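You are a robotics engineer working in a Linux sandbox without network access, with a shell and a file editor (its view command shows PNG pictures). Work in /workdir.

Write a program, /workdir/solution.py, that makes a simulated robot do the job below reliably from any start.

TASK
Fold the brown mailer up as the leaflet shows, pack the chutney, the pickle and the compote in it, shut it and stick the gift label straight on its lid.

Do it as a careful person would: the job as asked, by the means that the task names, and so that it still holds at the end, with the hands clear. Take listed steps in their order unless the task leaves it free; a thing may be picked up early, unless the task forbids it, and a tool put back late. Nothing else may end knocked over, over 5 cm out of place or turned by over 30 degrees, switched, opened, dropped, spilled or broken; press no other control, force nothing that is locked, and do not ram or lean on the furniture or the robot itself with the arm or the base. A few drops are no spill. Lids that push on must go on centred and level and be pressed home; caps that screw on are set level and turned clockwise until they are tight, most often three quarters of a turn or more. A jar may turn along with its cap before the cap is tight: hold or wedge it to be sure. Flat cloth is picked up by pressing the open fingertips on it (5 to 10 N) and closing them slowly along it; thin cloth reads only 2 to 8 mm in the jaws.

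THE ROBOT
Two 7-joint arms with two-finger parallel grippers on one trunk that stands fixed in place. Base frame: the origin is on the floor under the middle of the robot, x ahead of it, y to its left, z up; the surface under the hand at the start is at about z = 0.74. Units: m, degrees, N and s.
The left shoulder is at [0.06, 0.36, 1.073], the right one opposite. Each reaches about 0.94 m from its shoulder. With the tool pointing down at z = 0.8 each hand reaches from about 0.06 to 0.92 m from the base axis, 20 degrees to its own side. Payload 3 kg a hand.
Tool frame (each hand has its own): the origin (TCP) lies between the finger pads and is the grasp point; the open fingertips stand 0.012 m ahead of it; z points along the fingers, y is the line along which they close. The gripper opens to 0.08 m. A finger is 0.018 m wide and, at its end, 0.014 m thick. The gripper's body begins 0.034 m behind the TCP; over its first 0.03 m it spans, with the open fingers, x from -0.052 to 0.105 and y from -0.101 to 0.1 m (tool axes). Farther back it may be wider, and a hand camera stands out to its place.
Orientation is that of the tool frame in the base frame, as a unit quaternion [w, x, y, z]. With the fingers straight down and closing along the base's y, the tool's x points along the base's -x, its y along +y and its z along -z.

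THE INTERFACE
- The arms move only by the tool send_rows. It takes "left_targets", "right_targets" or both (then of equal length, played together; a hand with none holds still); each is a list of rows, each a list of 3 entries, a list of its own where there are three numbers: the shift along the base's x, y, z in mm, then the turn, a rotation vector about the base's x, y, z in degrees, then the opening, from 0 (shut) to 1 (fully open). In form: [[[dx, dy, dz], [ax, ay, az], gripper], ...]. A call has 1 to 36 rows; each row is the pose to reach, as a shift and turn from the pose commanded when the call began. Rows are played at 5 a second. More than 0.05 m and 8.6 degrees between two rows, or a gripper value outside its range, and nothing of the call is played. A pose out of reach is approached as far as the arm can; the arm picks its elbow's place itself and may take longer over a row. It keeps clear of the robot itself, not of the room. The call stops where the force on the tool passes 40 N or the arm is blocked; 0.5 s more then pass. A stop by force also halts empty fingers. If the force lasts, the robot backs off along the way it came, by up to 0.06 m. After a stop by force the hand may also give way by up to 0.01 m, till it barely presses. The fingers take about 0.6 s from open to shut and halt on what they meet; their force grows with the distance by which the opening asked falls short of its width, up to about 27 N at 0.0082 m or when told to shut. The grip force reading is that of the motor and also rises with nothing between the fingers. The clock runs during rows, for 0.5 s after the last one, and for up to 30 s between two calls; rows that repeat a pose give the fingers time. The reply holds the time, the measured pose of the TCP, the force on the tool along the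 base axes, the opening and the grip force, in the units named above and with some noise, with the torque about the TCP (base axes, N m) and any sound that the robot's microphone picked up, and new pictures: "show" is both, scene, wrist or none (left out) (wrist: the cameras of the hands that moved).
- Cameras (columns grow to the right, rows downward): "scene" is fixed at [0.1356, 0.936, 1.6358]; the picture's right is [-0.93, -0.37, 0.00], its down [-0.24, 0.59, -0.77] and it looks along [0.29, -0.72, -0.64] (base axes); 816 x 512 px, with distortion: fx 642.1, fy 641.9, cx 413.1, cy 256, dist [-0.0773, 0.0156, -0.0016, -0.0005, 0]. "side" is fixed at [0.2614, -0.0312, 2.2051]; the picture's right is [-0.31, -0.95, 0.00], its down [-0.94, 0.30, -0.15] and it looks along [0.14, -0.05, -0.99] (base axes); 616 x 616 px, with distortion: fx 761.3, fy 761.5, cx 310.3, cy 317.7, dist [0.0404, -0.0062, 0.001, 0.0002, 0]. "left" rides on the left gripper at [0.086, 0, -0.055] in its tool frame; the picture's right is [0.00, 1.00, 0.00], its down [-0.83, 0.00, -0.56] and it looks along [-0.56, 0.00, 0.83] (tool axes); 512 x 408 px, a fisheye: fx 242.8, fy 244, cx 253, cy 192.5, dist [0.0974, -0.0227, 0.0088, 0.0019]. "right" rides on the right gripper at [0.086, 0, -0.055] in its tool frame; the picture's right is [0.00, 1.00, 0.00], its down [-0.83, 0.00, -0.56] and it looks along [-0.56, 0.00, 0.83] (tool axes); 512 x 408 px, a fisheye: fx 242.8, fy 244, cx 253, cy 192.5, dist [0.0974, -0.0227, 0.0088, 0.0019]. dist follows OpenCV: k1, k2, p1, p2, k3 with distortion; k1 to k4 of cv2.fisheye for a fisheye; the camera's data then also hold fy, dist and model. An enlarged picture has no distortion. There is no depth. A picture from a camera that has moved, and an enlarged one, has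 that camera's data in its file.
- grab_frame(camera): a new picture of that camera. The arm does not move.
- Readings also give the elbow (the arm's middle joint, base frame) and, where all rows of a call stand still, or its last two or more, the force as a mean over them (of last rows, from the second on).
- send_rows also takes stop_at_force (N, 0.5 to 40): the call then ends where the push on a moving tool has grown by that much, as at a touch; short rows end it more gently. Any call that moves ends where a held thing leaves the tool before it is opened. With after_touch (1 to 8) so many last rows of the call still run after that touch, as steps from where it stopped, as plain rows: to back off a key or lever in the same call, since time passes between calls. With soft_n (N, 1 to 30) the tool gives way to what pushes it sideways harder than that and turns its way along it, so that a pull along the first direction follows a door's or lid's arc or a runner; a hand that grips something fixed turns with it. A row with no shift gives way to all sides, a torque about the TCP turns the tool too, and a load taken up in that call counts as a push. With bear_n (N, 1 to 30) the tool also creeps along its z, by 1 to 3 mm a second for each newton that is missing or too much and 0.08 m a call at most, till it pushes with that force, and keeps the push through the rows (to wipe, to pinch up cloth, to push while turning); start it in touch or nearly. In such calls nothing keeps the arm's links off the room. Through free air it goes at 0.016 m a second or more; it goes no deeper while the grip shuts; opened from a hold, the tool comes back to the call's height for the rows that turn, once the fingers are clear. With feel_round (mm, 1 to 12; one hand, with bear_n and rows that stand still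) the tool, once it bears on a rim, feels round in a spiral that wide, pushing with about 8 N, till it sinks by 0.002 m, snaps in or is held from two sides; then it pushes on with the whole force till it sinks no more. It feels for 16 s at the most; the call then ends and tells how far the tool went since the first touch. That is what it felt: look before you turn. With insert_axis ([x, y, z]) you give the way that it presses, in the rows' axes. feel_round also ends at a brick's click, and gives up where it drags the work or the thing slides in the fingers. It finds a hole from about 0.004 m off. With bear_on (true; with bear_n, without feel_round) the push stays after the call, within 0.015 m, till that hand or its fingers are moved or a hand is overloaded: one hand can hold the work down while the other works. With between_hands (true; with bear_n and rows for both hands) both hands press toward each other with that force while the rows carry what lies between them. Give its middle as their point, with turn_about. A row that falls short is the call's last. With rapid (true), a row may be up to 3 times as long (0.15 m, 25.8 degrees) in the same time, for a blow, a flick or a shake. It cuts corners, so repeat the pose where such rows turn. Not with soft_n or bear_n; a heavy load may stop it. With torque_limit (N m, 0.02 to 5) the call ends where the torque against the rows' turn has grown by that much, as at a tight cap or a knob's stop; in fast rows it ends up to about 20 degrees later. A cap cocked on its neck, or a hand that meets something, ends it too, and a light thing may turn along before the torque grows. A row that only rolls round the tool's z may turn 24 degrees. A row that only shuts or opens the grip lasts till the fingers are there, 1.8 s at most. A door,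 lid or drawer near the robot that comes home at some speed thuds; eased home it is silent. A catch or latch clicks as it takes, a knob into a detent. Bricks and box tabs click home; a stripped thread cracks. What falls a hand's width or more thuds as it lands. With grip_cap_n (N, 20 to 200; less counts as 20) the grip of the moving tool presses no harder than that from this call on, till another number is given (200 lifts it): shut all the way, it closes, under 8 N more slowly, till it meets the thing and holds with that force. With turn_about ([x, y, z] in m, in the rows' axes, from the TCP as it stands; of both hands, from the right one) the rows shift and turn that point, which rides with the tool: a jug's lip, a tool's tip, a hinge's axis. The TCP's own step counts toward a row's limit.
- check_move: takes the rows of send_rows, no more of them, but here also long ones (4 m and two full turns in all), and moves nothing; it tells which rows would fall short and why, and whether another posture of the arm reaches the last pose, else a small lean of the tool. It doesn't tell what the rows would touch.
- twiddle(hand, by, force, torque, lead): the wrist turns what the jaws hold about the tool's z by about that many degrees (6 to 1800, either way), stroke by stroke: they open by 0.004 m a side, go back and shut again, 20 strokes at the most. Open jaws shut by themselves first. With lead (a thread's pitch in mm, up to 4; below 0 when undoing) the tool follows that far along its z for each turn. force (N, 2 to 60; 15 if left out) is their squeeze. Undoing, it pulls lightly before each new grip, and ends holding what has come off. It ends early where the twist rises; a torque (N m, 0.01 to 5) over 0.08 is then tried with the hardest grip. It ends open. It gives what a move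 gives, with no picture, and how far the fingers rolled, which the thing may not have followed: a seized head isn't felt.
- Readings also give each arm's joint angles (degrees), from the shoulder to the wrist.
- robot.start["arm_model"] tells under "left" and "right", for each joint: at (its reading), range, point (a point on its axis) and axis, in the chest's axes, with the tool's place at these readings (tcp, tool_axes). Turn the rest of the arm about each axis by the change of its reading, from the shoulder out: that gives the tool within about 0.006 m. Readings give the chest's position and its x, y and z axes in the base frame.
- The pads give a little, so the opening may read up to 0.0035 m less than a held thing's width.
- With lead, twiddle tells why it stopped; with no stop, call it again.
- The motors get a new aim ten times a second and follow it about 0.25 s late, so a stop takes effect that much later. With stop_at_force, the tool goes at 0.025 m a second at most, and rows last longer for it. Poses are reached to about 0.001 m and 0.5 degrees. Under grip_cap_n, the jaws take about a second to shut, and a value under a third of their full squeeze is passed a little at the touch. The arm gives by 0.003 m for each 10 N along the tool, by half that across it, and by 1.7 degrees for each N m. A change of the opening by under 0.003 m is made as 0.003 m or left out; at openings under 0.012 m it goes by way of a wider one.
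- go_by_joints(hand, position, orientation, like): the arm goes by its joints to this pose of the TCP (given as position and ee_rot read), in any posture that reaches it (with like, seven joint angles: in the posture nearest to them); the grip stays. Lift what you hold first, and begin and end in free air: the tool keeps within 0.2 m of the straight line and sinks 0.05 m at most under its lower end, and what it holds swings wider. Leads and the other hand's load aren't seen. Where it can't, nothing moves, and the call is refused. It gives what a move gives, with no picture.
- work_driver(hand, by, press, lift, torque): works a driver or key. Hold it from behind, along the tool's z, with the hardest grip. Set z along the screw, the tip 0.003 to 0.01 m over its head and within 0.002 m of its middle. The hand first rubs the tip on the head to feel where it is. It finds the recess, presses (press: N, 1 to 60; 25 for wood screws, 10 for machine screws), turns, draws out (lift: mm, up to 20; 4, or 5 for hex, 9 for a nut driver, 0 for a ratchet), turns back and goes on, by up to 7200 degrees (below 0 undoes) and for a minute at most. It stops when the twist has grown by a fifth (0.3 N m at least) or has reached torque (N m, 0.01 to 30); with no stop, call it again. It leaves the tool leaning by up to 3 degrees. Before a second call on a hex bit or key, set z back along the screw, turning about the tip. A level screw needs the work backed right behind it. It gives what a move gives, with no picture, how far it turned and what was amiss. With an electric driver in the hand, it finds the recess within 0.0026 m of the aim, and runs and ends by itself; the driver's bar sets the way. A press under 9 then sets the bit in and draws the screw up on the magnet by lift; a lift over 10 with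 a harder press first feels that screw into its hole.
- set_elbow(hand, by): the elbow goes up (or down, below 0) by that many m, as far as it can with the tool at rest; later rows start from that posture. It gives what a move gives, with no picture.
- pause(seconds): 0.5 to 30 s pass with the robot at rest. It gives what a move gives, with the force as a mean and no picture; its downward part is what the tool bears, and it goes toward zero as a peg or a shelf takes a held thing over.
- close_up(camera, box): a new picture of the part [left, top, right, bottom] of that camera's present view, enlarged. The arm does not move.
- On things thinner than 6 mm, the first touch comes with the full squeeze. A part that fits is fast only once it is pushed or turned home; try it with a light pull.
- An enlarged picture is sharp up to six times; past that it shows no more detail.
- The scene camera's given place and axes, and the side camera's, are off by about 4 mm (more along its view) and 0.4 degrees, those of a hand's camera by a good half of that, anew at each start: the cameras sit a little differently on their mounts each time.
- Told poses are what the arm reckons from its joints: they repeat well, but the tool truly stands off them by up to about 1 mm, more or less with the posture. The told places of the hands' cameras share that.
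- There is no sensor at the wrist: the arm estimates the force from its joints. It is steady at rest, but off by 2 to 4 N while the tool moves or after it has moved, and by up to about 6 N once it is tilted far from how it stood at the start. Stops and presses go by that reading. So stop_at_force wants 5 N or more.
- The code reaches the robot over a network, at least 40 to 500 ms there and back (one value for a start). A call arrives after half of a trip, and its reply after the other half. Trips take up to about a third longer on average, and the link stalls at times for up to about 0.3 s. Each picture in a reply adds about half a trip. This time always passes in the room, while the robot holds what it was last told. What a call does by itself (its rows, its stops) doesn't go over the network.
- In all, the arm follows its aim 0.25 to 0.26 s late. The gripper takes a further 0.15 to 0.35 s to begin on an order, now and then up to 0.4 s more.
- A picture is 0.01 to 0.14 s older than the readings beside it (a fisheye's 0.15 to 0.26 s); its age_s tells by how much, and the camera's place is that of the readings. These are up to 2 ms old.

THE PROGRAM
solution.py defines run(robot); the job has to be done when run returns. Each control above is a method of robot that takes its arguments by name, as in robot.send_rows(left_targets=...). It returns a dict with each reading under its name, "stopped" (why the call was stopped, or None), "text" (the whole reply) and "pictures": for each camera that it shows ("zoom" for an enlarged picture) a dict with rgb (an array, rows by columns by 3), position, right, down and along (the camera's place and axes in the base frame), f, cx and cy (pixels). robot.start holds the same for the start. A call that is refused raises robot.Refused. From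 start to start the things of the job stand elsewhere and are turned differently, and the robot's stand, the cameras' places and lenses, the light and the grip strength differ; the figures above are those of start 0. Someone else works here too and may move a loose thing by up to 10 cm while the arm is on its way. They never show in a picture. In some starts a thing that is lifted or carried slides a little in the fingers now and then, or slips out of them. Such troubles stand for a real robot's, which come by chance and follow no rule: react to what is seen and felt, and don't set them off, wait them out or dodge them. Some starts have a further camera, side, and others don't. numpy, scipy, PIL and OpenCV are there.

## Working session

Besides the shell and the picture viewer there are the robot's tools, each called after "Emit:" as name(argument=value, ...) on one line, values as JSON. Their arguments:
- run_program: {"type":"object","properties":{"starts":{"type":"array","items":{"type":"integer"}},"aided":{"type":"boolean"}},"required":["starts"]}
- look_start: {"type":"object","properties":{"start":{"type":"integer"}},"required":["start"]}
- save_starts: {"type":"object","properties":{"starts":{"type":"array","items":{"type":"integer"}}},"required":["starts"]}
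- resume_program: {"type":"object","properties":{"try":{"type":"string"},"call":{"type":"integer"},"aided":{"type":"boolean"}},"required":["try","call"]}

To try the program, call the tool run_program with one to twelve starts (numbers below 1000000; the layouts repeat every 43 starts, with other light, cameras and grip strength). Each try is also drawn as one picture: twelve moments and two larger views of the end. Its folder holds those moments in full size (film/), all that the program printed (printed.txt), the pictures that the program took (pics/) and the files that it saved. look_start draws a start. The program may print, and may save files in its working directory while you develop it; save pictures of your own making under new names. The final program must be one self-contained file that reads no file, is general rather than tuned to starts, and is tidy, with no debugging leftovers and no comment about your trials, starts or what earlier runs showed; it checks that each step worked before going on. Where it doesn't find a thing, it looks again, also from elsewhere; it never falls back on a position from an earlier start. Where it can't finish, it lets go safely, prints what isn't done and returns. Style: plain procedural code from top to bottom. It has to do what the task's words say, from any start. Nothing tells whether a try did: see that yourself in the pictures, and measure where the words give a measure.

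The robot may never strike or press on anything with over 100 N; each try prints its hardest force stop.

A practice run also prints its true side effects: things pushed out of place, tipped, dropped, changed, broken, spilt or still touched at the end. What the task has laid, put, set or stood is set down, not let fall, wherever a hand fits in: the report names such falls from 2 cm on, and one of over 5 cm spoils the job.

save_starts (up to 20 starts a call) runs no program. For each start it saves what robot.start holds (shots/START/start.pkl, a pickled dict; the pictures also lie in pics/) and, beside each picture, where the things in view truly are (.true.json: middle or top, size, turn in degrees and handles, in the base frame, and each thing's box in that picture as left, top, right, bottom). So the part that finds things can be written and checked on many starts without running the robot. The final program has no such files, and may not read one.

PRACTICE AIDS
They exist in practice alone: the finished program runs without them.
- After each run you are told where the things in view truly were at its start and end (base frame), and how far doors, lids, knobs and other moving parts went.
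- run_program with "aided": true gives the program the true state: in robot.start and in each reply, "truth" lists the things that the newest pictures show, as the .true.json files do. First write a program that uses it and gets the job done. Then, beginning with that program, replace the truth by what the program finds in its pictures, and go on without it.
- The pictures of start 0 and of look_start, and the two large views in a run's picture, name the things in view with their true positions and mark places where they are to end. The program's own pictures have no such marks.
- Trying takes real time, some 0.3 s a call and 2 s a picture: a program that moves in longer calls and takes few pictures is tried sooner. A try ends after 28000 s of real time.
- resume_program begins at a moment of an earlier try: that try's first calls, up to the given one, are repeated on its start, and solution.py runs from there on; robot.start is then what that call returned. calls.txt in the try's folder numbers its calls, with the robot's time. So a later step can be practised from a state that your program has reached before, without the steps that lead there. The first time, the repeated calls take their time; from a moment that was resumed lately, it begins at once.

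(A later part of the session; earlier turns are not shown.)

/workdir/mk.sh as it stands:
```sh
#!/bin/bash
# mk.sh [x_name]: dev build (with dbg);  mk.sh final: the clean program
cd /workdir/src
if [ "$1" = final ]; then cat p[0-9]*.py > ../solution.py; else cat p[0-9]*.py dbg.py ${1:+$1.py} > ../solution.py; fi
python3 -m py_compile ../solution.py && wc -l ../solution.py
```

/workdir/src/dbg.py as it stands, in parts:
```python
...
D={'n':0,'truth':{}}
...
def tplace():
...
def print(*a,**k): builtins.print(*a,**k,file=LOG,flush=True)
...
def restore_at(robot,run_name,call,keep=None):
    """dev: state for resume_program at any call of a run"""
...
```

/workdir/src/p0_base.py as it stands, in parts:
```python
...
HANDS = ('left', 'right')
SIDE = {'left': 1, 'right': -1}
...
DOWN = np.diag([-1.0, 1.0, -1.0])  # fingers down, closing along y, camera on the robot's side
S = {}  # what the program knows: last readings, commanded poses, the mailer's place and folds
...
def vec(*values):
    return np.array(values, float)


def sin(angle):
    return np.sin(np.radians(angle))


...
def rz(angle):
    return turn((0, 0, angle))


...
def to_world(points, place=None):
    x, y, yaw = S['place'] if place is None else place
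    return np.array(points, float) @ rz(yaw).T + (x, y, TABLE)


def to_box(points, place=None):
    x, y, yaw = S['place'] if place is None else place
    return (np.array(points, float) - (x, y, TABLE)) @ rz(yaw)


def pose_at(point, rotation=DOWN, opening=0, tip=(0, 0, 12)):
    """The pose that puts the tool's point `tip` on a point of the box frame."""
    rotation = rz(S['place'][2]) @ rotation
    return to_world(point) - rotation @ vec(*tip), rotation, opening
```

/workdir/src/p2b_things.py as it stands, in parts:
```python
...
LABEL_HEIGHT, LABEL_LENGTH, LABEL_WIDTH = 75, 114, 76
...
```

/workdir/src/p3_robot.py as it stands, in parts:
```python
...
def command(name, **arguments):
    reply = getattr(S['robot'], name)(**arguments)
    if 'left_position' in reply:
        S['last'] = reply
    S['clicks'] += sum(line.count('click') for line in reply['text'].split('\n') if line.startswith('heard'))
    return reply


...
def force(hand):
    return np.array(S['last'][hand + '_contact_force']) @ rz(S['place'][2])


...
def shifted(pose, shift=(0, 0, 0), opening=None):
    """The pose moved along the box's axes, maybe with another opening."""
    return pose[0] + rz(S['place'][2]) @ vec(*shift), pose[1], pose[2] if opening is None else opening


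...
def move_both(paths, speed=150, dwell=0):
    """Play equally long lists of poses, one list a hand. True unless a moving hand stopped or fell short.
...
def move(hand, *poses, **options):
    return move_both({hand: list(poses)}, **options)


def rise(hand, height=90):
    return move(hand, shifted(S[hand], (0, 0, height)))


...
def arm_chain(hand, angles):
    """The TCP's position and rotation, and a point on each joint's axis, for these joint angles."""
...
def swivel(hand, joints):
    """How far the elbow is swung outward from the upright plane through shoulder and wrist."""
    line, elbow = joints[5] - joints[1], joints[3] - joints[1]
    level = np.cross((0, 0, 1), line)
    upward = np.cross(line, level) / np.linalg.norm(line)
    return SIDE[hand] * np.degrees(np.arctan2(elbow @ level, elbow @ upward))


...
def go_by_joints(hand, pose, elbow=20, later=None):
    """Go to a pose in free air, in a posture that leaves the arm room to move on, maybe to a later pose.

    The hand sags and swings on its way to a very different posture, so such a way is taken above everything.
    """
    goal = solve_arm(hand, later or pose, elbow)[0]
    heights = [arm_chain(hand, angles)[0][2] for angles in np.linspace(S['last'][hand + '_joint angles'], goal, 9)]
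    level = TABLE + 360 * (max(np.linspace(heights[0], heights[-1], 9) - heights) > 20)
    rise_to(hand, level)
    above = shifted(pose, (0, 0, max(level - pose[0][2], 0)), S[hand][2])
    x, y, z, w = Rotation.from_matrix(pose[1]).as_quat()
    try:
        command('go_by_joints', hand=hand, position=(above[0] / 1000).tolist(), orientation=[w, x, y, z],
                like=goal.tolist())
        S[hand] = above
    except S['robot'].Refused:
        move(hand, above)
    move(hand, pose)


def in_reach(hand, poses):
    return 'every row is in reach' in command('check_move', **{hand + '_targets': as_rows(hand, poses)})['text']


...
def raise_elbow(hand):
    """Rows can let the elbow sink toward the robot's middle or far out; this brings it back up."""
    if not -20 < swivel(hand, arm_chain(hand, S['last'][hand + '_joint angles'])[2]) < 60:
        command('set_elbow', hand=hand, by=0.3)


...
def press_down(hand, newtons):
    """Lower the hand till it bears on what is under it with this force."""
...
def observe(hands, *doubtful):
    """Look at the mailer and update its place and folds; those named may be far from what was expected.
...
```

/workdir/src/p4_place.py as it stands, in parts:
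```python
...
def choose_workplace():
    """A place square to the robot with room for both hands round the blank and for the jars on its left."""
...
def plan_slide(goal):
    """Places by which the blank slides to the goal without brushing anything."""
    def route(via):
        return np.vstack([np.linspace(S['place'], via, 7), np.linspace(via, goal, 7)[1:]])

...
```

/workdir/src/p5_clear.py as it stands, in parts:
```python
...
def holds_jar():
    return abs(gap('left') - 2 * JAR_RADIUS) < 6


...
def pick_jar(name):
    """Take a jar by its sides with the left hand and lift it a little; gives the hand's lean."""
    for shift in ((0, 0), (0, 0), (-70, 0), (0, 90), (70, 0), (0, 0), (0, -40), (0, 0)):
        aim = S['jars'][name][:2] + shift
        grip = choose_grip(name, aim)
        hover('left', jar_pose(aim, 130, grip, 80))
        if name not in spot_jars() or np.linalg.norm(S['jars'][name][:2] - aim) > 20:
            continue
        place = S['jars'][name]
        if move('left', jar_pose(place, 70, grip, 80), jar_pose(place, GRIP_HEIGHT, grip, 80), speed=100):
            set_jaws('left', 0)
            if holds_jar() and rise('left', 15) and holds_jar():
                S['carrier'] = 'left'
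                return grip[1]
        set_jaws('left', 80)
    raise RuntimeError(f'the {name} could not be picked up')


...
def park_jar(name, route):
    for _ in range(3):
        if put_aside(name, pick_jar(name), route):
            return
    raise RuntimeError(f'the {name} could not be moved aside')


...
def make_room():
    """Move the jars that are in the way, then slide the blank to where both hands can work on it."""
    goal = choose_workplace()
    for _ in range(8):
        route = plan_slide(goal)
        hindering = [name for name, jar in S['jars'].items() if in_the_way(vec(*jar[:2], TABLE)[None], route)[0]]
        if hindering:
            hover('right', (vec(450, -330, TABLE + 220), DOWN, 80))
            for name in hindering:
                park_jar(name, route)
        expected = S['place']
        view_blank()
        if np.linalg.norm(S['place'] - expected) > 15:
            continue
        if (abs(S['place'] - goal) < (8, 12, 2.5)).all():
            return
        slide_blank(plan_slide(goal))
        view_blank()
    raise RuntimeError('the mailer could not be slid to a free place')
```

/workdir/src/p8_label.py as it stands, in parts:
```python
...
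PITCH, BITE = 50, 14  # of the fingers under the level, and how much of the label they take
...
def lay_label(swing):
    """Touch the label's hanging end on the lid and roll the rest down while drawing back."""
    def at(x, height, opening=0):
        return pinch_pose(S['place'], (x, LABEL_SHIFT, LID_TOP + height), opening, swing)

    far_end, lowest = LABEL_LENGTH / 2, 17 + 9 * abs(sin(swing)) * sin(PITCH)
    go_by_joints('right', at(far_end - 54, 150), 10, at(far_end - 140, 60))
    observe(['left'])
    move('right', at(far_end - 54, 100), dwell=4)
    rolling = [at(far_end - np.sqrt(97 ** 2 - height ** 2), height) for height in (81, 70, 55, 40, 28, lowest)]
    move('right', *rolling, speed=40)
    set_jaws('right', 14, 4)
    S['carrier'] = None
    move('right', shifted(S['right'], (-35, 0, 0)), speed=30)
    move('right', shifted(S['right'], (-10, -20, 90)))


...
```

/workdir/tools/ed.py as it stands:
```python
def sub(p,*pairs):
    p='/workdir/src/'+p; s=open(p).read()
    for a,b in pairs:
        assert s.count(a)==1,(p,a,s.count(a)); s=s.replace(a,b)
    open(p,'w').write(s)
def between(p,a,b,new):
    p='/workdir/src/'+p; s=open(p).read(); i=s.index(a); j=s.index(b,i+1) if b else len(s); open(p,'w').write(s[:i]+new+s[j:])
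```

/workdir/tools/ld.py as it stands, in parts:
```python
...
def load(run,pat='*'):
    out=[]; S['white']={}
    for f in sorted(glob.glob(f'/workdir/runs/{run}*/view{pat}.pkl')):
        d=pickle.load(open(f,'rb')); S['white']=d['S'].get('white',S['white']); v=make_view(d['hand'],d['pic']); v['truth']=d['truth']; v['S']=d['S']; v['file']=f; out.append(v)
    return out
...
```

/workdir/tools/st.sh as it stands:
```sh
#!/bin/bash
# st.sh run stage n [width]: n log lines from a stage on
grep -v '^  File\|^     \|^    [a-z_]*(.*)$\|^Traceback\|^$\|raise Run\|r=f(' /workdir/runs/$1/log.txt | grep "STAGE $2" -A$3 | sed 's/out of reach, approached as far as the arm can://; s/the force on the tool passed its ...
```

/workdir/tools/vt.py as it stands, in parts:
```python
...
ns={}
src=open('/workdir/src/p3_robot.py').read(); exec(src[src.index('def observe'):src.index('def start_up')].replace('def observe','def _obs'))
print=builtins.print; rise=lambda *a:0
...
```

```bash
cd /workdir && tools/st.sh 110_start25 1 34 200 | grep -v "^ fit" | head -40; grep -n "^7[6-9] \|^9[4-6] " runs/110_start25/calls.txt | cut -c1-200; echo; grep -A3 -B3 "STOP 45" runs/110_start4/log.txt | cut -c1-220; echo; grep -A6 -B4 "STOP 496" runs/110_start0/log.txt | cut -c1-250
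```

```text
== STAGE 1 make_room after call 28
[28 26s] choose_workplace [465 30 0] | [0.4 -0.9 0.3] | F [0 -1 -1] [1 -0 -0] sw [0, 0]
[35 38s] pick_jar compote 0 | [0.4 -0.9 0.3] | F [2 -3 -2] [1 0 -0] sw [-1, 4] chut[-82 271 22] pick[115 315 22] comp[-182 243 38]
 STOP 36 row 8 (left hand): the held thing left the tool
 mv 36 l[-61.7 400.8 45.6] g0.0 F[0 -2 -1] 
[36 40s] carry_jar compote (0, 0) False | [0.4 -0.9 0.3] | F [0 -2 -1] [0 -1 0] sw [-3, 4] chut[-82 271 22] pick[115 315 22] comp[-129 347 22]
[45 50s] pick_jar compote 0 | [0.4 -0.9 0.3] | F [1 -2 -3] [2 1 0] sw [-2, 4] chut[-82 271 22] pick[115 315 22] comp[-129 347 37]
[46 52s] carry_jar compote (0, 0) True | [0.4 -0.9 0.3] | F [2 0 -1] [1 0 -0] sw [-5, 4] chut[-82 271 22] pick[115 315 22] comp[-42 419 37]
[49 56s] set_jar_down (0, 0) True | [0.4 -0.9 0.3] | F [2 0 1] [1 0 -1] sw [-5, 4] chut[-82 271 22] pick[115 315 22] comp[-42 419 22]
[55 64s] pick_jar chutney 0 | [0.5 -0.9 0.3] | F [1 -2 -2] [-0 1 -1] sw [-3, 4] chut[-82 271 38] pick[115 316 22] comp[-42 419 22]
[56 66s] carry_jar chutney (0, 0) True | [0.4 -0.9 0.3] | F [1 -2 -1] [-0 1 -0] sw [-3, 4] chut[-138 431 37] pick[115 315 22] comp[-42 419 22]
[59 70s] set_jar_down (0, 0) True | [0.4 -0.9 0.3] | F [1 -2 0] [-0 1 -0] sw [-3, 4] chut[-138 431 22] pick[115 315 22] comp[-42 419 22]
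[65 78s] pick_jar pickle 0 | [0.5 -0.9 0.3] | F [1 -0 -3] [1 1 -1] sw [-4, 4] chut[-138 431 22] pick[114 316 37] comp[-42 419 22]
[66 80s] carry_jar pickle (15, 0) True | [0.4 -1 0.3] | F [-1 -1 -0] [0 1 0] sw [-5, 4] chut[-138 431 22] pick[-77 502 38] comp[-42 419 22]
[69 84s] set_jar_down (15, 0) True | [0.4 -1 0.3] | F [1 -2 -1] [0 0 1] sw [-5, 4] chut[-138 431 22] pick[-75 502 22] comp[-42 419 22]
[74 89s] observe ('left', 'right') 607 0.93 | [0.9 -0.6 0.3] | F [3 -1 -2] [1 -0 -1] sw [1, -2]
 STOP 79 row 4 (right hand): at 40 N 
 mv 79 l[-10 154.2 3.9] g0.0 F[2 -2 -1] r[11.4 -144 3.3] g9.8 F[-1 1 2] 
[79 95s] slide_blank | [3.2 -0.6 26.5] | F [1 -3 -1] [0 1 2] sw [1, 1]
[87 100s] observe ('left', 'right') 622 0.96 | [0.6 -0.6 0.3] | F [2 -1 -1] [1 2 -2] sw [0, 0]
[92 104s] observe ('left', 'right') 613 0.95 | [0.7 -0.6 0.2] | F [1 -2 0] [1 0 0] sw [0, -3]
 STOP 96 row 2 (right hand): at 40 N 
 mv 96 l[-1.7 152 3.9] g0.0 F[1 -2 0] r[1.6 -148.1 3.4] g0.0 F[2 -0 2] 
[96 109s] slide_blank | [1.8 -2.4 25.2] | F [-0 -2 0] [1 -1 2] sw [1, 1]
[104 114s] observe ('left', 'right') 623 0.97 | [0.5 -0.5 0.4] | F [2 -2 -2] [-0 0 -0] sw [0, 0]
[109 118s] observe ('left', 'right') 611 0.95 | [0.9 -0.5 0.3] | F [2 -1 0] [1 -1 -2] sw [0, -3]
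 STOP 112 row 2 (right hand): at 40 N 
 mv 112 l[-0.3 150.5 3.9] g0.0 F[1 -0 -3] r[3.2 -148.3 3.5] g0.0 F[-0 0 -1] 
[112 122s] slide_blank | [2.7 -2.7 24.4] | F [0 -0 -3] [0 0 -1] sw [1, 2]
[120 127s] observe ('left', 'right') 619 0.96 | [0.5 -0.7 0.4] | F [2 0 -0] [0 -0 -1] sw [0, -1]
[125 131s] observe ('left', 'right') 615 0.95 | [0.6 -0.7 0.3] | F [2 -3 1] [-0 -0 2] sw [0, -4]
 STOP 129 row 8 (right hand): at 40 N 
76:76 91.9 s send_rows
77:77 92.7 s send_rows
78:78 93.5 s send_rows
79:79 94.7 s send_rows
94:94 107.0 s send_rows
95:95 107.8 s send_rows
96:96 108.7 s send_rows

[35 49s] pick_jar compote 0 | [-0.5 -0.3  0.2]  | F [ 2.  1. -4.] [-1. -0.  1.] sw [0, 2] chut[130. 441.  22.] pick[268. 293.  22.] comp[222. 217.  37.]
[36 52s] carry_jar compote (0, 0) True | [-0.4 -0.3  0.3]  | F [ 1.  2. -3.] [-2.  1.  0.] sw [1, 2] chut[130. 441.  22.] pick[268. 293.  22.] comp[312. 436.  37.]
[39 57s] set_jar_down (0, 0) True | [-0.4 -0.3  0.3]  | F [ 1.  1. -1.] [-2.  1.  0.] sw [1, 2] chut[130. 441.  22.] pick[268. 293.  22.] comp[312. 436.  22.]
  STOP 45 stopped in row 1 (left hand): the force on the tool passed its limit at 40 N (the readings are from 
    mv 45 l[132.8 440.2  45.4] g52.2 F[ 1.  0. -1.] 
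[52 78s] pick_jar chutney 0 | [-0.4 -0.3  0.2]  | F [ 1.  3. -3.] [-0. -0. -0.] sw [1, 2] chut[139. 440.  37.] pick[268. 293.  22.] comp[312. 436.  22.]
[53 80s] carry_jar chutney (0, 0) True | [-0.4 -0.3  0.2]  | F [ 1. -0. -1.] [-0. -1. -1.] sw [2, 2] chut[264. 519.  37.] pick[268. 293.  22.] comp[312. 436.  22.]

[479 808s] observe ['left'] lid tuck 230 0.88 | [-0.3  0.7 -0.4] lw=90/94 | F [ 1. -0. -2.] [-1.  1.  0.] sw [-9, 8]
== STAGE 8 stick_label after call 479
[487 821s] spot_label  | [-0.3  0.9 -0.5] lw=90/94 | F [-0. -1. -2.] [-0.  1.  0.] sw [-15, 19] gift[ -44. -495.   75.] yaw-9 z[74. 76.]
[494 833s] label_drift 2.9298207230874396 | [-0.3  0.9 -0.5] lw=90/94 | F [ 0. -0. -2.] [-1.  1.  0.] sw [-15, -20] gift[ -44. -495.   75.] yaw-9 z[74. 76.]
  STOP 496 stopped in row 3 (right hand): the force on the tool passed its limit at 40 N (the readings are from
    mv 496 r[ -82.8 -490.8   80.8] g13.1 F[-5. -1.  1.] lr=88 lw=94
[502 844s] label_drift nan | [-0.3  0.9 -0.5] lw=90/94 | F [ 1.  1. -2.] [-2.  0. -1.] sw [-15, -20] gift[ -19. -498.  175.]t66 yaw-9 z[124. 227.]
[502 844s] peel_label 35 | [-0.3  0.9 -0.5] lw=90/94 | F [ 1.  1. -2.] [-2.  0. -1.] sw [-15, -20] gift[ -19. -498.  175.]t66 yaw-9 z[124. 227.]
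  REFUSED 504 go_by_joints it found no way there; nothing moved
[508 853s] observe ['left'] 253 1.00 | [-0.4  1.2 -0.6] rw=90/95 | F [-1.  1. -1.] [-0.  1.  1.] sw [-15, -78]
[513 865s] lay_label  | [5.9 3.4 0.9] rw=90/95 | F [-1.  0. -1.] [-2.  1. -1.] sw [-15, -75] gift[ -3. -17.  70.]t2 yaw-0 z[68. 72.]
```

```bash
cd /workdir && cat > src/x_slide.py <<'E'
def shot(name):
    for c in ('scene',):
        try: p=command('grab_frame',camera=c)['pictures'][c]
        except Exception: continue
        cv2.imwrite(f'{name}_{c}.png',p['rgb'][:,:,::-1])
def run(robot):
    restore_at(robot,'110_start25',92); goal=choose_workplace(); route=plan_slide(goal); print(route)
    def tips(height):
        return {hand: [pose_at((0, side * 150, height))] for hand, side in SIDE.items()}
    D['verbose']=1
    move_both(tips(8))
    S['unloaded'] = {hand: force(hand)[2] for hand in HANDS}
    move_both(tips(0), speed=15)
    for hand in HANDS: press_down(hand, 12)
    shot('a')
    held = {hand: (to_box(S[hand][0]), rz(-S['place'][2]) @ S[hand][1]) for hand in HANDS}
    for place in route[1:6]:
        move_both({hand: [(to_world(point, place), rz(place[2]) @ rotation, 0)] for hand, (point, rotation) in held.items()}, speed=45)
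        print(S['last']['stopped'],np.round(S['last']['right_joint angles']),S['last']['right_torque'],tplace())
    print(S['last']['text'])
E
./mk.sh x_slide
```

```text
1728 ../solution.py
```

Emit:
resume_program(try="110_start25", call=92, aided=true)

```text
start 25: the program ran to its end; ended at 114 s after 11 calls; force stops 1, the hardest at 40 N; side effects: jam box right side is still touched; jam box left side is still touched; picture: runs/111_start25/film.png
truly, at the start (base frame, m): brown mailer middle [0.44, -0.019, 0.741], turned -121.0 degrees; chutney middle [0.509, 0.255, 0.762], turned -123.0 degrees; brown mailer inside top [0.443, -0.021, 0.743], turned -121.0 degrees; pickle middle [0.701, 0.192, 0.762], turned 170.0 degrees; compote middle [0.409, 0.283, 0.762], turned -3.0 degrees; gift label middle [0.558, -0.47, 0.815], turned -71.0 degrees; brown mailer left inner wall middle [0.552, 0.168, 0.741], turned to 0.0 degrees (shut 90.0, open 0.0); brown mailer left wall top middle [0.533, 0.136, 0.741], turned to 0.0 degrees (shut 90.0, open 0.0); brown mailer left outer wall middle [0.514, 0.103, 0.741], turned to 0.0 degrees (shut 90.0, open 0.0); brown mailer left front ear middle [0.424, 0.148, 0.741], turned to -0.0 degrees (shut 90.0, open 0.0); brown mailer tuck flap middle [0.694, -0.172, 0.741], turned to -0.0 degrees (shut 90.0, open 0.0); brown mailer right lid wing middle [0.549, -0.228, 0.741], turned to 0.0 degrees (shut 90.0, open 0.0); brown mailer lid middle [0.612, -0.122, 0.741], turned to -0.0 degrees (shut 90.0, open 0.0); brown mailer left back ear middle [0.595, 0.045, 0.741], turned to 0.0 degrees (shut 90.0, open 0.0); leaflet middle [0.937, -0.203, 0.873], turned -86.0 degrees; label feeder middle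 [0.582, -0.462, 0.777], turned -71.0 degrees
truly, at the end (base frame, m): brown mailer middle [0.451, 0.002, 0.741], turned -107.0 degrees; chutney middle [0.544, 0.421, 0.762], turned -123.0 degrees; brown mailer inside top [0.455, 0.001, 0.743], turned -107.0 degrees; pickle middle [0.634, 0.45, 0.762], turned -174.0 degrees; compote middle [0.62, 0.361, 0.762], turned 25.0 degrees; gift label middle [0.558, -0.47, 0.815], turned -71.0 degrees; brown mailer right outer wall middle [0.409, -0.134, 0.741], turned to -0.0 degrees (shut 90.0, open 0.0); brown mailer left outer wall middle [0.493, 0.139, 0.741], turned to -0.0 degrees (shut 90.0, open 0.0); brown mailer left wall top middle [0.504, 0.175, 0.741], turned to 0.1 degrees (shut 90.0, open 0.0); brown mailer right wall top middle [0.398, -0.171, 0.741], turned to 0.2 degrees (shut 90.0, open 0.0); brown mailer left inner wall middle [0.515, 0.211, 0.742], turned to -0.0 degrees (shut 90.0, open 0.0); brown mailer right inner wall middle [0.387, -0.206, 0.742], turned to 0.0 degrees (shut 90.0, open 0.0); brown mailer right back ear middle [0.507, -0.156, 0.742], turned to 0.0 degrees (shut 90.0, open 0.0); brown mailer left front ear middle [0.395, 0.161, 0.742], turned to 0.0 degrees (shut 90.0, open 0.0); brown mailer left back ear middle [0.586, 0.102, 0.742], turned to 0.0 degrees (shut 90.0, open 0.0); brown mailer right front ear middle [0.316, -0.098, 0.742], turned to 0.0 degrees (shut 90.0, open 0.0)
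truly, parts that move: brown mailer left inner wall turns from 90 (shut) to 0 (open) degrees: 0 at the start, 0 to 0 on the way, -0 at the end; brown mailer left wall top turns from 90 (shut) to 0 (open) degrees: 0 at the start, 0 to 0.1 on the way, 0.1 at the end; brown mailer left outer wall turns from 90 (shut) to 0 (open) degrees: 0 at the start, 0 to 0 on the way, -0 at the end; brown mailer left front ear turns from 90 (shut) to 0 (open) degrees: -0 at the start, -0 to -0 on the way, 0 at the end; brown mailer tuck flap turns from 90 (shut) to 0 (open) degrees: -0 at the start, -0 to -0 on the way, -0 at the end; brown mailer right lid wing turns from 90 (shut) to 0 (open) degrees: 0 at the start, 0 to 0 on the way, 0 at the end; brown mailer lid turns from 90 (shut) to 0 (open) degrees: -0 at the start, -0 to -0 on the way, -0 at the end; brown mailer left back ear turns from 90 (shut) to 0 (open) degrees: 0 at the start, 0 to 0 on the way, 0 at the end
```

```bash
cd /workdir && d=$(ls -d runs/* | tail -1); cut -c1-330 $d/log.txt | head -60
```

```text
[93 105s] choose_workplace [465.  30.   0.] | [ 0.5 -0.8  0.3]  | F [ 1. -1.  0.] [1. 0. 0.] sw [0, -3]
[[441.5 -15.7 -26.1]
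 [443.5 -11.9 -23.9]
 [445.4  -8.1 -21.8]
 [447.4  -4.2 -19.6]
 [449.4  -0.4 -17.4]
 [451.3   3.4 -15.2]
 [453.3   7.2 -13.1]
 [455.2  11.  -10.9]
 [457.2  14.8  -8.7]
 [459.1  18.6  -6.5]
 [461.1  22.4  -4.4]
 [463.   26.2  -2.2]
 [465.   30.    0. ]]
    mv 94 l[  0.2 149.5   9.1] g0.0 F[ 1. -2.  0.] r[  -0.1 -150.     8.5] g0.0 F[ 0. -1.  1.] 
    mv 95 l[ -0.3 149.9   3.7] g0.0 F[ 0. -2.  6.] r[  -0.3 -150.1    3.4] g0.0 F[-0. -2.  8.] 
    mv 96 l[ -0.3 149.9   3.7] g0.0 F[-2. -2. 11.] 
    mv 97 r[  -0.3 -150.1    3.3] g0.0 F[-1. -3. 14.] 
    mv 99 l[ -3.  153.3   3.7] g0.0 F[ 5. -3.  7.] r[   4.4 -145.9    3.1] g0.0 F[-3. -3. 13.] 
None [ 25.  21.   4. 155. -19.   5.  72.] [-0.01, 0.38, 0.01] [443.4 -12.4 -25.2]
    mv 100 l[ -8.3 157.3   3.7] g0.0 F[ 6. -4.  7.] r[  10.3 -141.2    3.3] g0.0 F[-4. -5. 14.] 
None [ 24.  21.   5. 154. -20.   5.  69.] [-0.01, 0.29, -0.02] [445.3  -8.6 -23.1]
    mv 101 l[-14.2 161.1   3.8] g0.0 F[ 5. -4.  7.] r[  16.  -136.3    3.3] g0.0 F[-4. -3. 16.] 
None [ 22.  22.   6. 152. -20.   6.  67.] [0.09, 0.26, 0.1] [446.5  -5.  -21.3]
    mv 102 l[-19.5 164.3   3.8] g0.0 F[ 5. -3.  9.] r[  22.5 -131.4    3.1] g0.0 F[-4. -4. 14.] 
None [ 21.  22.   6. 151. -20.   7.  65.] [-0.12, 0.24, 0.12] [448.8  -1.6 -19.1]
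    mv 103 l[-25.1 168.    3.8] g0.0 F[ 4. -3.  8.] r[  27.8 -125.8    3.2] g0.0 F[-4. -4. 13.] 
None [ 21.  23.   7. 150. -21.   8.  63.] [0.14, 0.27, -0.08] [450.9   2.3 -17.1]
time_s: 114.0
left_position: [0.4929, 0.1463, 0.7558]
left_ee_rot: [0.002, 0.134, 0.991, -0.001]
left_contact_force: [2.0, -3.9, 8.1]
left_torque: [0.33, -0.16, 0.19]
left_opening: 0.0
left_grasp_force: 25.5
left_joint angles: [26.1, 27.8, 0.1, 138.0, 0.2, 14.0, 10.6]
left_elbow: [0.258, 0.2629, 1.3141]
right_position: [0.4111, -0.1408, 0.7552]
right_ee_rot: [0.001, 0.133, 0.991, -0.004]
right_contact_force: [-5.4, -1.9, 13.2]
right_torque: [0.14, 0.27, -0.08]
right_opening: 0.0
right_grasp_force: 0.0
right_joint angles: [20.8, 23.0, 6.8, 149.5, -21.0, 8.4, 63.2]
right_elbow: [0.2419, -0.2802, 1.3321]
left joints allow a turn about the tool's z of: [270.0, -150.0]
right joints allow a turn about the tool's z of: [120.0, -310.0]
chest position: [-0.0002, -0.0002, 1.0729]
chest axes: [[1.0, 0.0, 0.0004], [0.0, 1.0, 0.0002], [-0.0004, -0.0002, 1.0]]
stops so far: 1, the hardest at 40 N
```

```bash
cd /workdir && cat > src/x_slide.py <<'E'
def slide(route,N,speed,rot=DOWN):
    def tips(height):
        return {hand: [pose_at((0, side * 150, height),rot)] for hand, side in SIDE.items()}
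    move_both(tips(8))
    S['unloaded'] = {hand: force(hand)[2] for hand in HANDS}
    move_both(tips(3.3-N/3.5), speed=15)
    for hand in HANDS: press_down(hand, N)
    f0=[force(h).round() for h in HANDS]
    held = {hand: (to_box(S[hand][0]), rz(-S['place'][2]) @ S[hand][1]) for hand in HANDS}
    ok=move_both({hand: [(to_world(point, place), rz(place[2]) @ rotation, 0) for place in route[1:]] for hand, (point, rotation) in held.items()}, speed=speed)
    print(N,speed,ok,f0,[force(h).round() for h in HANDS],S['last']['stopped'],np.round(S['last']['right_joint angles']),tplace())
    if not ok: print(S['last']['text'][:900].replace('\n',' / '))
    move_both({h:[shifted(S[h],(0,0,12))] for h in HANDS}); S['place']=tplace()
def run(robot):
    restore_at(robot,'110_start25',92); command('grab_frame',camera='right')
    A=S['place'].copy(); B=vec(453,7,-13)
    for N,speed in ((12,45),(12,45),(12,22),(12,22),(7,45),(7,45)):
        slide(np.linspace(S['place'],B,7),N,speed)
        slide(np.linspace(S['place'],A,7),N,speed)
E
./mk.sh x_slide
```

```text
1727 ../solution.py
```

Emit:
resume_program(try="110_start25", call=92, aided=true)

```text
start 25: the program ran to its end; ended at 167 s after 55 calls; force stops 4, the hardest at 40 N; side effects: none; picture: runs/112_start25/film.png
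truly, at the start (base frame, m): brown mailer middle [0.44, -0.019, 0.741], turned -121.0 degrees; chutney middle [0.509, 0.255, 0.762], turned -123.0 degrees; brown mailer inside top [0.443, -0.021, 0.743], turned -121.0 degrees; pickle middle [0.701, 0.192, 0.762], turned 170.0 degrees; compote middle [0.409, 0.283, 0.762], turned -3.0 degrees; gift label middle [0.558, -0.47, 0.815], turned -71.0 degrees; brown mailer left inner wall middle [0.552, 0.168, 0.741], turned to 0.0 degrees (shut 90.0, open 0.0); brown mailer left wall top middle [0.533, 0.136, 0.741], turned to 0.0 degrees (shut 90.0, open 0.0); brown mailer left outer wall middle [0.514, 0.103, 0.741], turned to 0.0 degrees (shut 90.0, open 0.0); brown mailer left front ear middle [0.424, 0.148, 0.741], turned to -0.0 degrees (shut 90.0, open 0.0); brown mailer tuck flap middle [0.694, -0.172, 0.741], turned to -0.0 degrees (shut 90.0, open 0.0); brown mailer right lid wing middle [0.549, -0.228, 0.741], turned to 0.0 degrees (shut 90.0, open 0.0); brown mailer lid middle [0.612, -0.122, 0.741], turned to -0.0 degrees (shut 90.0, open 0.0); brown mailer left back ear middle [0.595, 0.045, 0.741], turned to 0.0 degrees (shut 90.0, open 0.0); leaflet middle [0.937, -0.203, 0.873], turned -86.0 degrees; label feeder middle [0.582, -0.462, 0.777], turned -71.0 degrees
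truly, at the end (base frame, m): brown mailer middle [0.442, -0.015, 0.742], turned -116.0 degrees; chutney middle [0.544, 0.421, 0.762], turned -123.0 degrees; brown mailer inside top [0.446, -0.017, 0.743], turned -116.0 degrees; pickle middle [0.634, 0.45, 0.762], turned -174.0 degrees; compote middle [0.62, 0.361, 0.762], turned 25.0 degrees; gift label middle [0.558, -0.47, 0.815], turned -71.0 degrees; brown mailer left outer wall middle [0.504, 0.114, 0.742], turned to -0.0 degrees (shut 90.0, open 0.0); brown mailer right outer wall middle [0.38, -0.144, 0.742], turned to -0.0 degrees (shut 90.0, open 0.0); brown mailer right wall top middle [0.363, -0.178, 0.742], turned to 0.3 degrees (shut 90.0, open 0.0); brown mailer left wall top middle [0.521, 0.148, 0.742], turned to 0.2 degrees (shut 90.0, open 0.0); brown mailer right inner wall middle [0.347, -0.211, 0.742], turned to -0.0 degrees (shut 90.0, open 0.0); brown mailer left inner wall middle [0.537, 0.182, 0.742], turned to -0.0 degrees (shut 90.0, open 0.0); brown mailer left back ear middle [0.591, 0.063, 0.742], turned to 0.0 degrees (shut 90.0, open 0.0); brown mailer right front ear middle [0.293, -0.093, 0.742], turned to 0.0 degrees (shut 90.0, open 0.0); brown mailer left front ear middle [0.411, 0.15, 0.742], turned to 0.0 degrees (shut 90.0, open 0.0); brown mailer right back ear middle [0.473, -0.18, 0.742], turned to 0.0 degrees (shut 90.0, open 0.0)
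truly, parts that move: brown mailer left inner wall turns from 90 (shut) to 0 (open) degrees: 0 at the start, 0 to 0 on the way, -0 at the end; brown mailer left wall top turns from 90 (shut) to 0 (open) degrees: 0 at the start, 0 to 0.2 on the way, 0.2 at the end; brown mailer left outer wall turns from 90 (shut) to 0 (open) degrees: 0 at the start, 0 to 0 on the way, -0 at the end; brown mailer left front ear turns from 90 (shut) to 0 (open) degrees: -0 at the start, -0 to -0 on the way, 0 at the end; brown mailer tuck flap turns from 90 (shut) to 0 (open) degrees: -0 at the start, -0 to -0 on the way, -0 at the end; brown mailer right lid wing turns from 90 (shut) to 0 (open) degrees: 0 at the start, 0 to 0 on the way, 0 at the end; brown mailer lid turns from 90 (shut) to 0 (open) degrees: -0 at the start, -0 to -0 on the way, -0 at the end; brown mailer left back ear turns from 90 (shut) to 0 (open) degrees: 0 at the start, 0 to 0 on the way, 0 at the end
```

```bash
cd /workdir && d=$(ls -d runs/* | tail -1); grep -v "^  STOP\|^    mv" $d/log.txt | sed 's/array//g; s/  */ /g' | cut -c1-420 | head -40
```

```text
12 45 False [([-4., -1., 12.]), ([-0., -3., 12.])] [([ 2., -0., -1.]), ([-1., -0., -1.])] stopped in row 6 (right hand): the force on the tool passed its limit at 40 N (the readings are from after the stop); the commanded pose is now the measured one [ 21. 22. 7. 151. -20. 7. 64.] [448. 1.2 -18.1]
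time_s: 111.3 / left_position: [0.4957, 0.1418, 0.7558] / left_ee_rot: [0.004, 0.147, 0.989, -0.002] / left_contact_force: [1.6, -1.0, -0.8] / left_torque: [0.05, 0.06, 0.1] / left_opening: 0.0 / left_grasp_force: 25.1 / left_joint angles: [26.3, 28.0, 0.3, 137.4, -0.3, 14.0, 9.9] / left_elbow: [0.258, 0.2618, 1.313] / right_position: [0.4053, -0.1425, 0.7555] / right_ee_rot: [-0.001, 0.148, 0.989, 0.0] / right_conta
12 45 True [([-5., 1., 10.]), ([-3., -2., 12.])] [([-0., 2., 8.]), ([ 5., 2., 10.])] None [ 26. 21. 3. 156. -18. 3. 73.] [443.3 -13. -25.1]
12 45 False [([-2., -4., 11.]), ([-1., -4., 15.])] [([ 4., -1., 0.]), ([ 0., -1., -0.])] stopped in row 3 (right hand): the force on the tool passed its limit at 40 N (the readings are from after the stop); the commanded pose is now the measured one [ 24. 21. 5. 154. -19. 5. 69.] [444.7 -7. -22.5]
time_s: 121.2 / left_position: [0.5044, 0.1294, 0.7561] / left_ee_rot: [0.003, 0.196, 0.981, 0.0] / left_contact_force: [2.7, -2.6, 0.2] / left_torque: [0.32, 0.09, 0.19] / left_opening: 0.0 / left_grasp_force: 26.2 / left_joint angles: [26.0, 29.2, 1.1, 134.8, -2.4, 15.8, 6.6] / left_elbow: [0.2631, 0.2591, 1.309] / right_position: [0.3874, -0.1467, 0.7555] / right_ee_rot: [0.0, 0.192, 0.981, 0.001] / right_contact_
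12 45 True [([-3., 0., 9.]), ([-1., -2., 12.])] [([-2., 4., 9.]), ([ 4., -0., 8.])] None [ 27. 21. 2. 156. -17. 4. 72.] [443.3 -14.3 -25.6]
12 22 True [([-2., -1., 8.]), ([-1., -4., 12.])] [([ 6., -1., 7.]), ([-4., -3., 11.])] None [ 20. 24. 7. 149. -20. 9. 60.] [452.7 5. -14.6]
12 22 True [([-1., 0., 11.]), ([-1., -3., 12.])] [([-2., 4., 8.]), ([5., 0., 9.])] None [ 27. 20. 2. 156. -16. 4. 72.] [444. -13. -25.]
12 22 True [([-1., -1., 10.]), ([-1., -3., 11.])] [([ 4., -3., 8.]), ([-2., -3., 13.])] None [ 20. 24. 7. 149. -19. 8. 59.] [453. 5. -14.5]
12 22 True [([-2., -0., 11.]), ([-2., -2., 11.])] [([-3., 3., 10.]), ([ 6., -0., 9.])] None [ 26. 21. 3. 156. -18. 3. 73.] [443.5 -13.1 -25. ]
7 45 False [([-0., -0., 7.]), ([ 0., -3., 6.])] [([ 1., -1., 1.]), ([-0., -1., 0.])] stopped in row 3 (right hand): the force on the tool passed its limit at 40 N (the readings are from after the stop); the commanded pose is now the measured one [ 25. 21. 4. 155. -18. 5. 70.] [442.4 -8.9 -24. ]
time_s: 152.5 / left_position: [0.5057, 0.1247, 0.7559] / left_ee_rot: [0.001, 0.204, 0.979, -0.001] / left_contact_force: [0.8, -1.1, 0.7] / left_torque: [0.23, 0.13, 0.16] / left_opening: 0.0 / left_grasp_force: 25.2 / left_joint angles: [25.5, 29.6, 1.8, 133.9, -2.9, 16.5, 6.4] / left_elbow: [0.2641, 0.2601, 1.307] / right_position: [0.3842, -0.1487, 0.7556] / right_ee_rot: [0.0, 0.204, 0.979, 0.0] / right_contact
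7 45 True [([-2., -1., 9.]), ([ 1., -0., 5.])] [([-1., 3., 8.]), ([2., 0., 5.])] None [ 27. 21. 3. 156. -18. 3. 73.] [443. -14.7 -25.8]
7 45 False [([-1., 0., 5.]), ([-0., -4., 6.])] [([ 2., -1., 1.]), ([ 0., 0., -1.])] stopped in row 3 (right hand): the force on the tool passed its limit at 40 N (the readings are from after the stop); the commanded pose is now the measured one [ 24. 21. 4. 154. -18. 5. 69.] [442. -8.1 -23.3]
time_s: 161.7 / left_position: [0.5041, 0.1273, 0.7557] / left_ee_rot: [0.002, 0.196, 0.981, -0.001] / left_contact_force: [1.1, -1.5, 1.1] / left_torque: [0.35, 0.05, 0.08] / left_opening: 0.0 / left_grasp_force: 25.4 / left_joint angles: [25.5, 29.3, 1.7, 134.5, -2.8, 15.9, 7.0] / left_elbow: [0.263, 0.26, 1.308] / right_position: [0.3873, -0.1482, 0.7555] / right_ee_rot: [0.0, 0.197, 0.98, 0.0] / right_contact_for
7 45 True [([ 0., -2., 6.]), ([-0., -1., 6.])] [([-1., 1., 8.]), ([0., 1., 6.])] None [ 27. 20. 3. 156. -17. 3. 73.] [442. -14.7 -25.8]
```

```bash
cd /workdir && for d in runs/110_*; do echo "$(basename $d) $(awk '/STAGE 8/{p=1} p' $d/log.txt | grep -o 'REFUSED\|peel_label [-0-9]*\|lay_label\|sw \[[^]]*\]\|spot_label\|observe' | tr '\n' ' ' | sed 's/sw //g' | cut -c1-170) $(grep -m1 spot_label $d/log.txt | grep -o 'gift\[[^]]*\] yaw[-0-9]*')"; done
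```

```text
110_start0 spot_label [-15, 19] [-15, -20] [-15, -20] peel_label 35 [-15, -20] REFUSED observe [-15, -78] lay_label [-15, -75] observe [18, 18] [18, 18] [12, 18] observe [19, 18] [1 gift[ -44. -495.   75.] yaw-9
110_start1 spot_label [-10, -19] [-10, -54] [-10, -55] peel_label 0 [-10, -55] REFUSED observe [-10, -67] lay_label [-10, -58] observe [17, 18] [17, 18] [12, 18] observe [16, 18] [1 gift[ 215. -379.   75.] yaw14
110_start17 spot_label [-10, -10] [-10, -35] [-10, -38] peel_label 0 [-10, -38] REFUSED observe [-10, -61] lay_label [-10, -60] observe [15, 18] [15, 18] [9, 18] observe [16, 18] [16 gift[ 189. -227.   75.] yaw34
110_start20 spot_label [-10, 6] [-10, -75] [-10, -72] peel_label 20 [-10, -72] REFUSED observe [-10, -79] lay_label [-10, -50] observe [16, 18] [16, 18] [9, 18] observe [17, 18] [17, gift[  38. -313.   75.] yaw8
110_start23 spot_label [-13, -17] [-13, 47] [-13, 48] peel_label 0 [-13, 48] observe [-13, 0] lay_label [-13, -6] observe [18, 19] [18, 19] [14, 19] observe [19, 19] [19, 19] [19, 19 gift[ 217. -381.   75.] yaw-35
110_start25 spot_label [-15, -3] [-15, -39] [-15, -37] peel_label 0 [-15, -37] observe [-15, 3] lay_label [-15, -2] observe [-18, 18] [-18, 18] [-11, 18] observe [-19, 18] [-19, 18]  gift[  57. -508.   75.] yaw15
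110_start3 spot_label [-15, -19] [-15, -27] [-15, -31] peel_label 20 [-15, -31] REFUSED observe [-15, -19] lay_label [-15, -32] observe [18, 18] [18, 18] [14, 18] observe [19, 18] [ gift[ 207. -371.   75.] yaw5
110_start4 spot_label [-9, -16] [-9, 19] [-9, 16] peel_label 0 [-9, 16] observe [-9, -4] lay_label [-9, -9] observe [14, 22] [14, 22] [10, 22] observe [16, 22] [16, 22] [16, 22]  gift[ 219. -471.   75.] yaw34
110_start40 spot_label [-10, 7] [-10, 32] [-10, 28] peel_label 0 [-10, 28] observe [-10, 0] lay_label [-9, -1] observe [14, 18] [14, 18] [6, 18] observe [15, 18] [15, 18] [15, 18]  gift[  61. -471.   75.] yaw-21
110_start5 spot_label [-10, -7] [-10, 59] [-10, 59] peel_label 0 [-10, 59] observe [-10, 1] lay_label [-10, -1] observe [16, 18] [16, 18] [9, 18] observe [16, 18] [16, 18] [16, 18]  gift[ 141. -442.   75.] yaw-32
110_start7 spot_label [-15, 12] [-15, -31] [-16, -27] peel_label 0 [-16, -27] observe [-16, 0] lay_label [-16, -2] observe [-19, 19] [-19, 19] [-12, 18] observe [-19, 18] [-19, 18]  gift[  -5. -512.   75.] yaw15
110_start8 spot_label [-12, -14] [-12, -12] [-12, -8] peel_label 0 [-12, -8] observe [-12, 0] lay_label [-12, -1] observe [17, 18] [17, 18] [12, 18] observe [18, 18] [18, 18] [18, 1 gift[ 186. -320.   75.] yaw-35
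```

```bash
cd /workdir && python3 - <<'E'
import pickle,glob
f=sorted(glob.glob('runs/110_start4/view*.pkl'))[-1]
d=pickle.load(open(f,'rb'))
for k,v in d['truth'].items():
    if 'label' in k or k=='brown mailer lid': print(k,v)
E
ls runs/110_start4 | grep -v "^view" | head -30; cat start0/pics/000_scene.json | head -c 1500
```

```text
gift label {'name': 'gift label', 'centre': [0.454, -0.023, 0.81], 'size': [0.076, 0.114, 0.0], 'yaw': -90.0, 'tilt': 2, 'foot_top_z': [0.808, 0.812]}
brown mailer lid {'name': 'brown mailer lid', 'centre': [0.448, -0.001, 0.808], 'moves': 'turns', 'axis': [-0.01, -1.0, 0.0], 'pivot': [0.513, -0.002, 0.81], 'now': 91.5, 'shut_open': [90.0, 0.0]}
calls.txt
end_scene.png
end_side.png
film
film.png
log.txt
pics
printed.txt
solution.py
stage0.pkl
stage1.pkl
stage2.pkl
stage3.pkl
stage4.pkl
stage5.pkl
stage6.pkl
stage7.pkl
stage8.pkl
{"position": [0.1356, 0.936, 1.6358], "right": [-0.9287, -0.3709, 0.0], "down": [-0.2366, 0.5924, -0.7701], "along": [0.2856, -0.7152, -0.6379], "f": 642.1, "cx": 413.1, "cy": 256.0, "fy": 641.9, "dist": [-0.0773, 0.0156, -0.0016, -0.0005, 0], "model": "radial", "age_s": 0.016}
```

View /workdir/runs/110_start4/film.png

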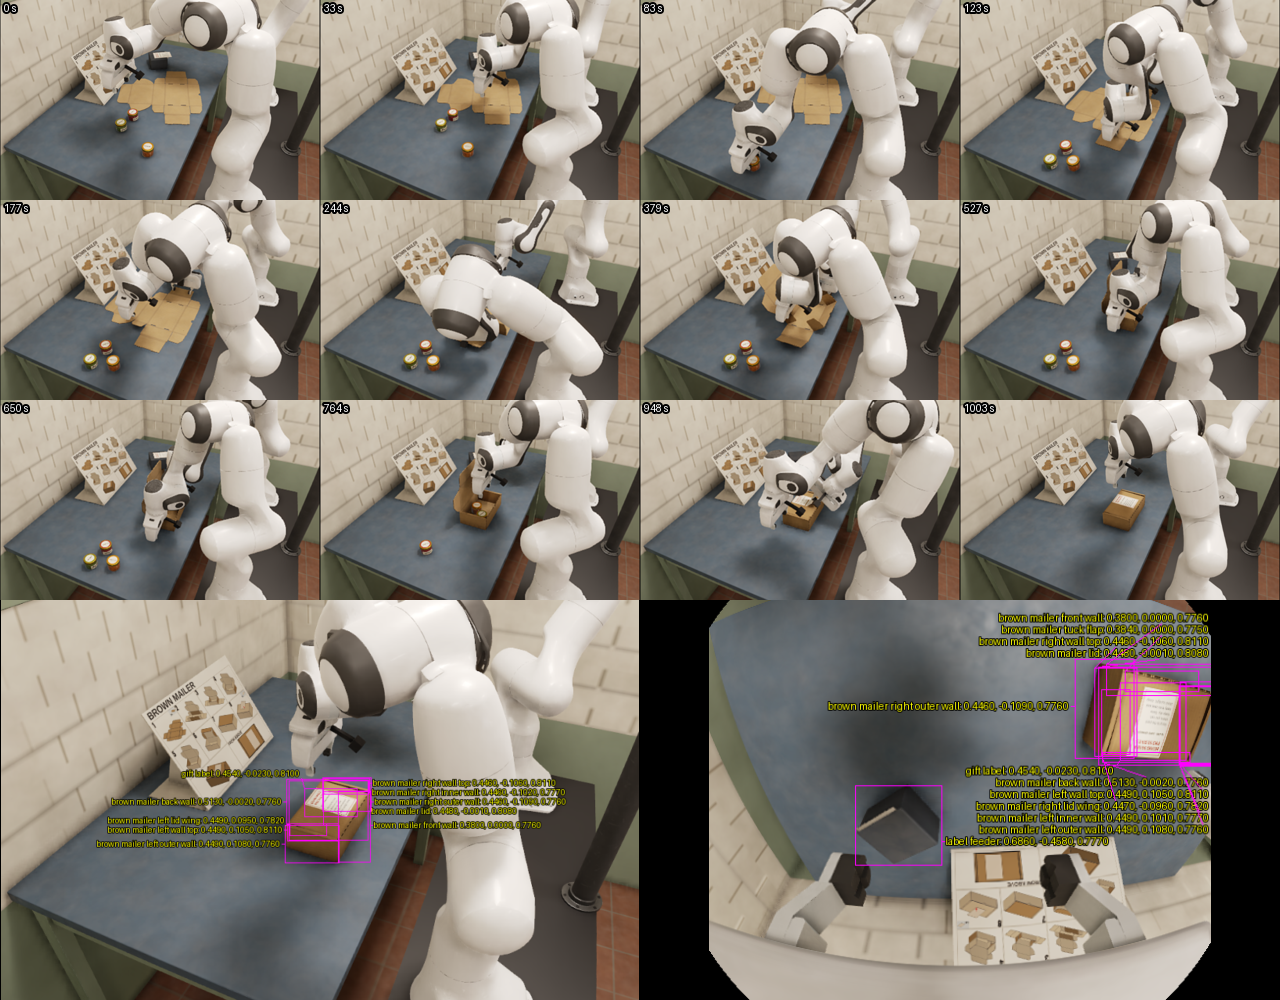

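```bash
cd /workdir && cat > /tmp/e3.py <<'E'
exec(open('/workdir/tools/ed.py').read())
sub('p5_clear.py',("for hand, (point, rotation) in held.items()}, speed=45)","for hand, (point, rotation) in held.items()}, speed=22)"),
("    for _ in range(8):\n        route = plan_slide(goal)","    for _ in range(12):\n        route = plan_slide(goal)"),
("""            if holds_jar() and rise('left', 15) and holds_jar():
                S['carrier'] = 'left'
""","""            if holds_jar():
                rise('left', 15)
            if holds_jar():
                S['carrier'] = 'left'
"""))
sub('p3_robot.py',("""    if not -20 < swivel(hand, arm_chain(hand, S['last'][hand + '_joint angles'])[2]) < 60:
        command('set_elbow', hand=hand, by=0.3)
""","""    for _ in range(3):
        if not -20 < swivel(hand, arm_chain(hand, S['last'][hand + '_joint angles'])[2]) < 60:
            command('set_elbow', hand=hand, by=0.3)
"""),
("""        move(hand, above)
    move(hand, pose)
""","""        move(hand, above)
        raise_elbow(hand)
    move(hand, pose)
"""))
sub('p8_label.py',("""    far_end, lowest = LABEL_LENGTH / 2, 17 + 9 * abs(sin(swing)) * sin(PITCH)
    go_by_joints('right', at(far_end - 54, 150), 10, at(far_end - 140, 60))
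    observe(['left'])
    move('right', at(far_end - 54, 100), dwell=4)
    rolling = [at(far_end - np.sqrt(97 ** 2 - height ** 2), height) for height in (81, 70, 55, 40, 28, lowest)]
    move('right', *rolling, speed=40)
""","""    def rolling():
        return [at(LABEL_LENGTH / 2 - np.sqrt(99 ** 2 - height ** 2), height)
                for height in (81, 70, 55, 40, 28, 17 + 9 * abs(sin(swing)) * sin(PITCH))]

    for elbow in (10, 40, -10):
        go_by_joints('right', at(0, 150), elbow, at(-83, 60))
        if in_reach('right', rolling()):
            break
    observe(['left'])
    move('right', at(0, 100), dwell=4)
    move('right', *rolling(), speed=40)
"""))
E
python3 /tmp/e3.py; ./mk.sh; python3 -c "
import numpy as np
for h in (81,70,55,40,28,17): print(h, 57-np.sqrt(97**2-h*h), 57-np.sqrt(99**2-h*h))"
```

```text
1717 ../solution.py
81 3.633343743494663 0.07900211696917125
70 -10.149087856798175 -13.007142492748557
55 -22.89993742175271 -25.316462509026707
40 -31.3685464404615 -33.559372789347435
28 -35.870878105033555 -37.95788540189804
17 -38.49869109050658 -40.529482721892876
```

```bash
cd /workdir && cat > /tmp/e4.py <<'E'
exec(open('/workdir/tools/ed.py').read())
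sub('p8_label.py',("""        return [at(LABEL_LENGTH / 2 - np.sqrt(99 ** 2 - height ** 2), height)
""","""        return [at(far_end - np.sqrt(97 ** 2 - height ** 2), height)
"""),("""    for elbow in (10, 40, -10):
        go_by_joints('right', at(0, 150), elbow, at(-83, 60))
""","""    far_end = LABEL_LENGTH / 2 - 2
    for elbow in (10, 40, -10):
        go_by_joints('right', at(far_end - 54, 150), elbow, at(far_end - 140, 60))
"""),("move('right', at(0, 100), dwell=4)","move('right', at(far_end - 54, 100), dwell=4)"))
E
python3 /tmp/e4.py; ./mk.sh; cat > tools/sum.sh <<'E'
#!/bin/bash
# sum.sh run: events and end results per start
for d in /workdir/runs/$1_*; do echo "=== $(basename $d) lowfits $(grep -c '^   fit' $d/log.txt) latches $(grep -c '] latch' $d/log.txt) holds $(grep -c '] hold_both' $d/log.txt) picks $(grep -c '] pick_jar' $d/log.txt)"; awk '/STOP|SHORT|REFUSED|Error|SOUND/&&!/click/{print; p=1; next} /^== STAGE/{next} p&&/^\[/{print "      -> " $3,$4; p=0}' $d/log.txt | sed 's/out of reach, approached as far as the arm can://; s/the force on the tool passed its limit//; s/(the readings.*//; s/; the commanded.*//; s/stopped in //; s/ (1 is at the shoulder)//; s/the held thing left the tool/LEFT/; s/go_by_joints it found.*//; s/ hand)/)/; s/  */ /g' | cut -c1-110 | tr '\n' ' '; echo; echo "$(grep 'jars_in_box' $d/log.txt | tail -1 | sed 's/.*sw \[[^]]*\]//; s/  */ /g') $(grep 'label_on_lid' $d/log.txt | tail -1 | sed 's/.*sw \[[^]]*\]//; s/  */ /g')"; done
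E
chmod +x tools/sum.sh
```

```text
1718 ../solution.py
```

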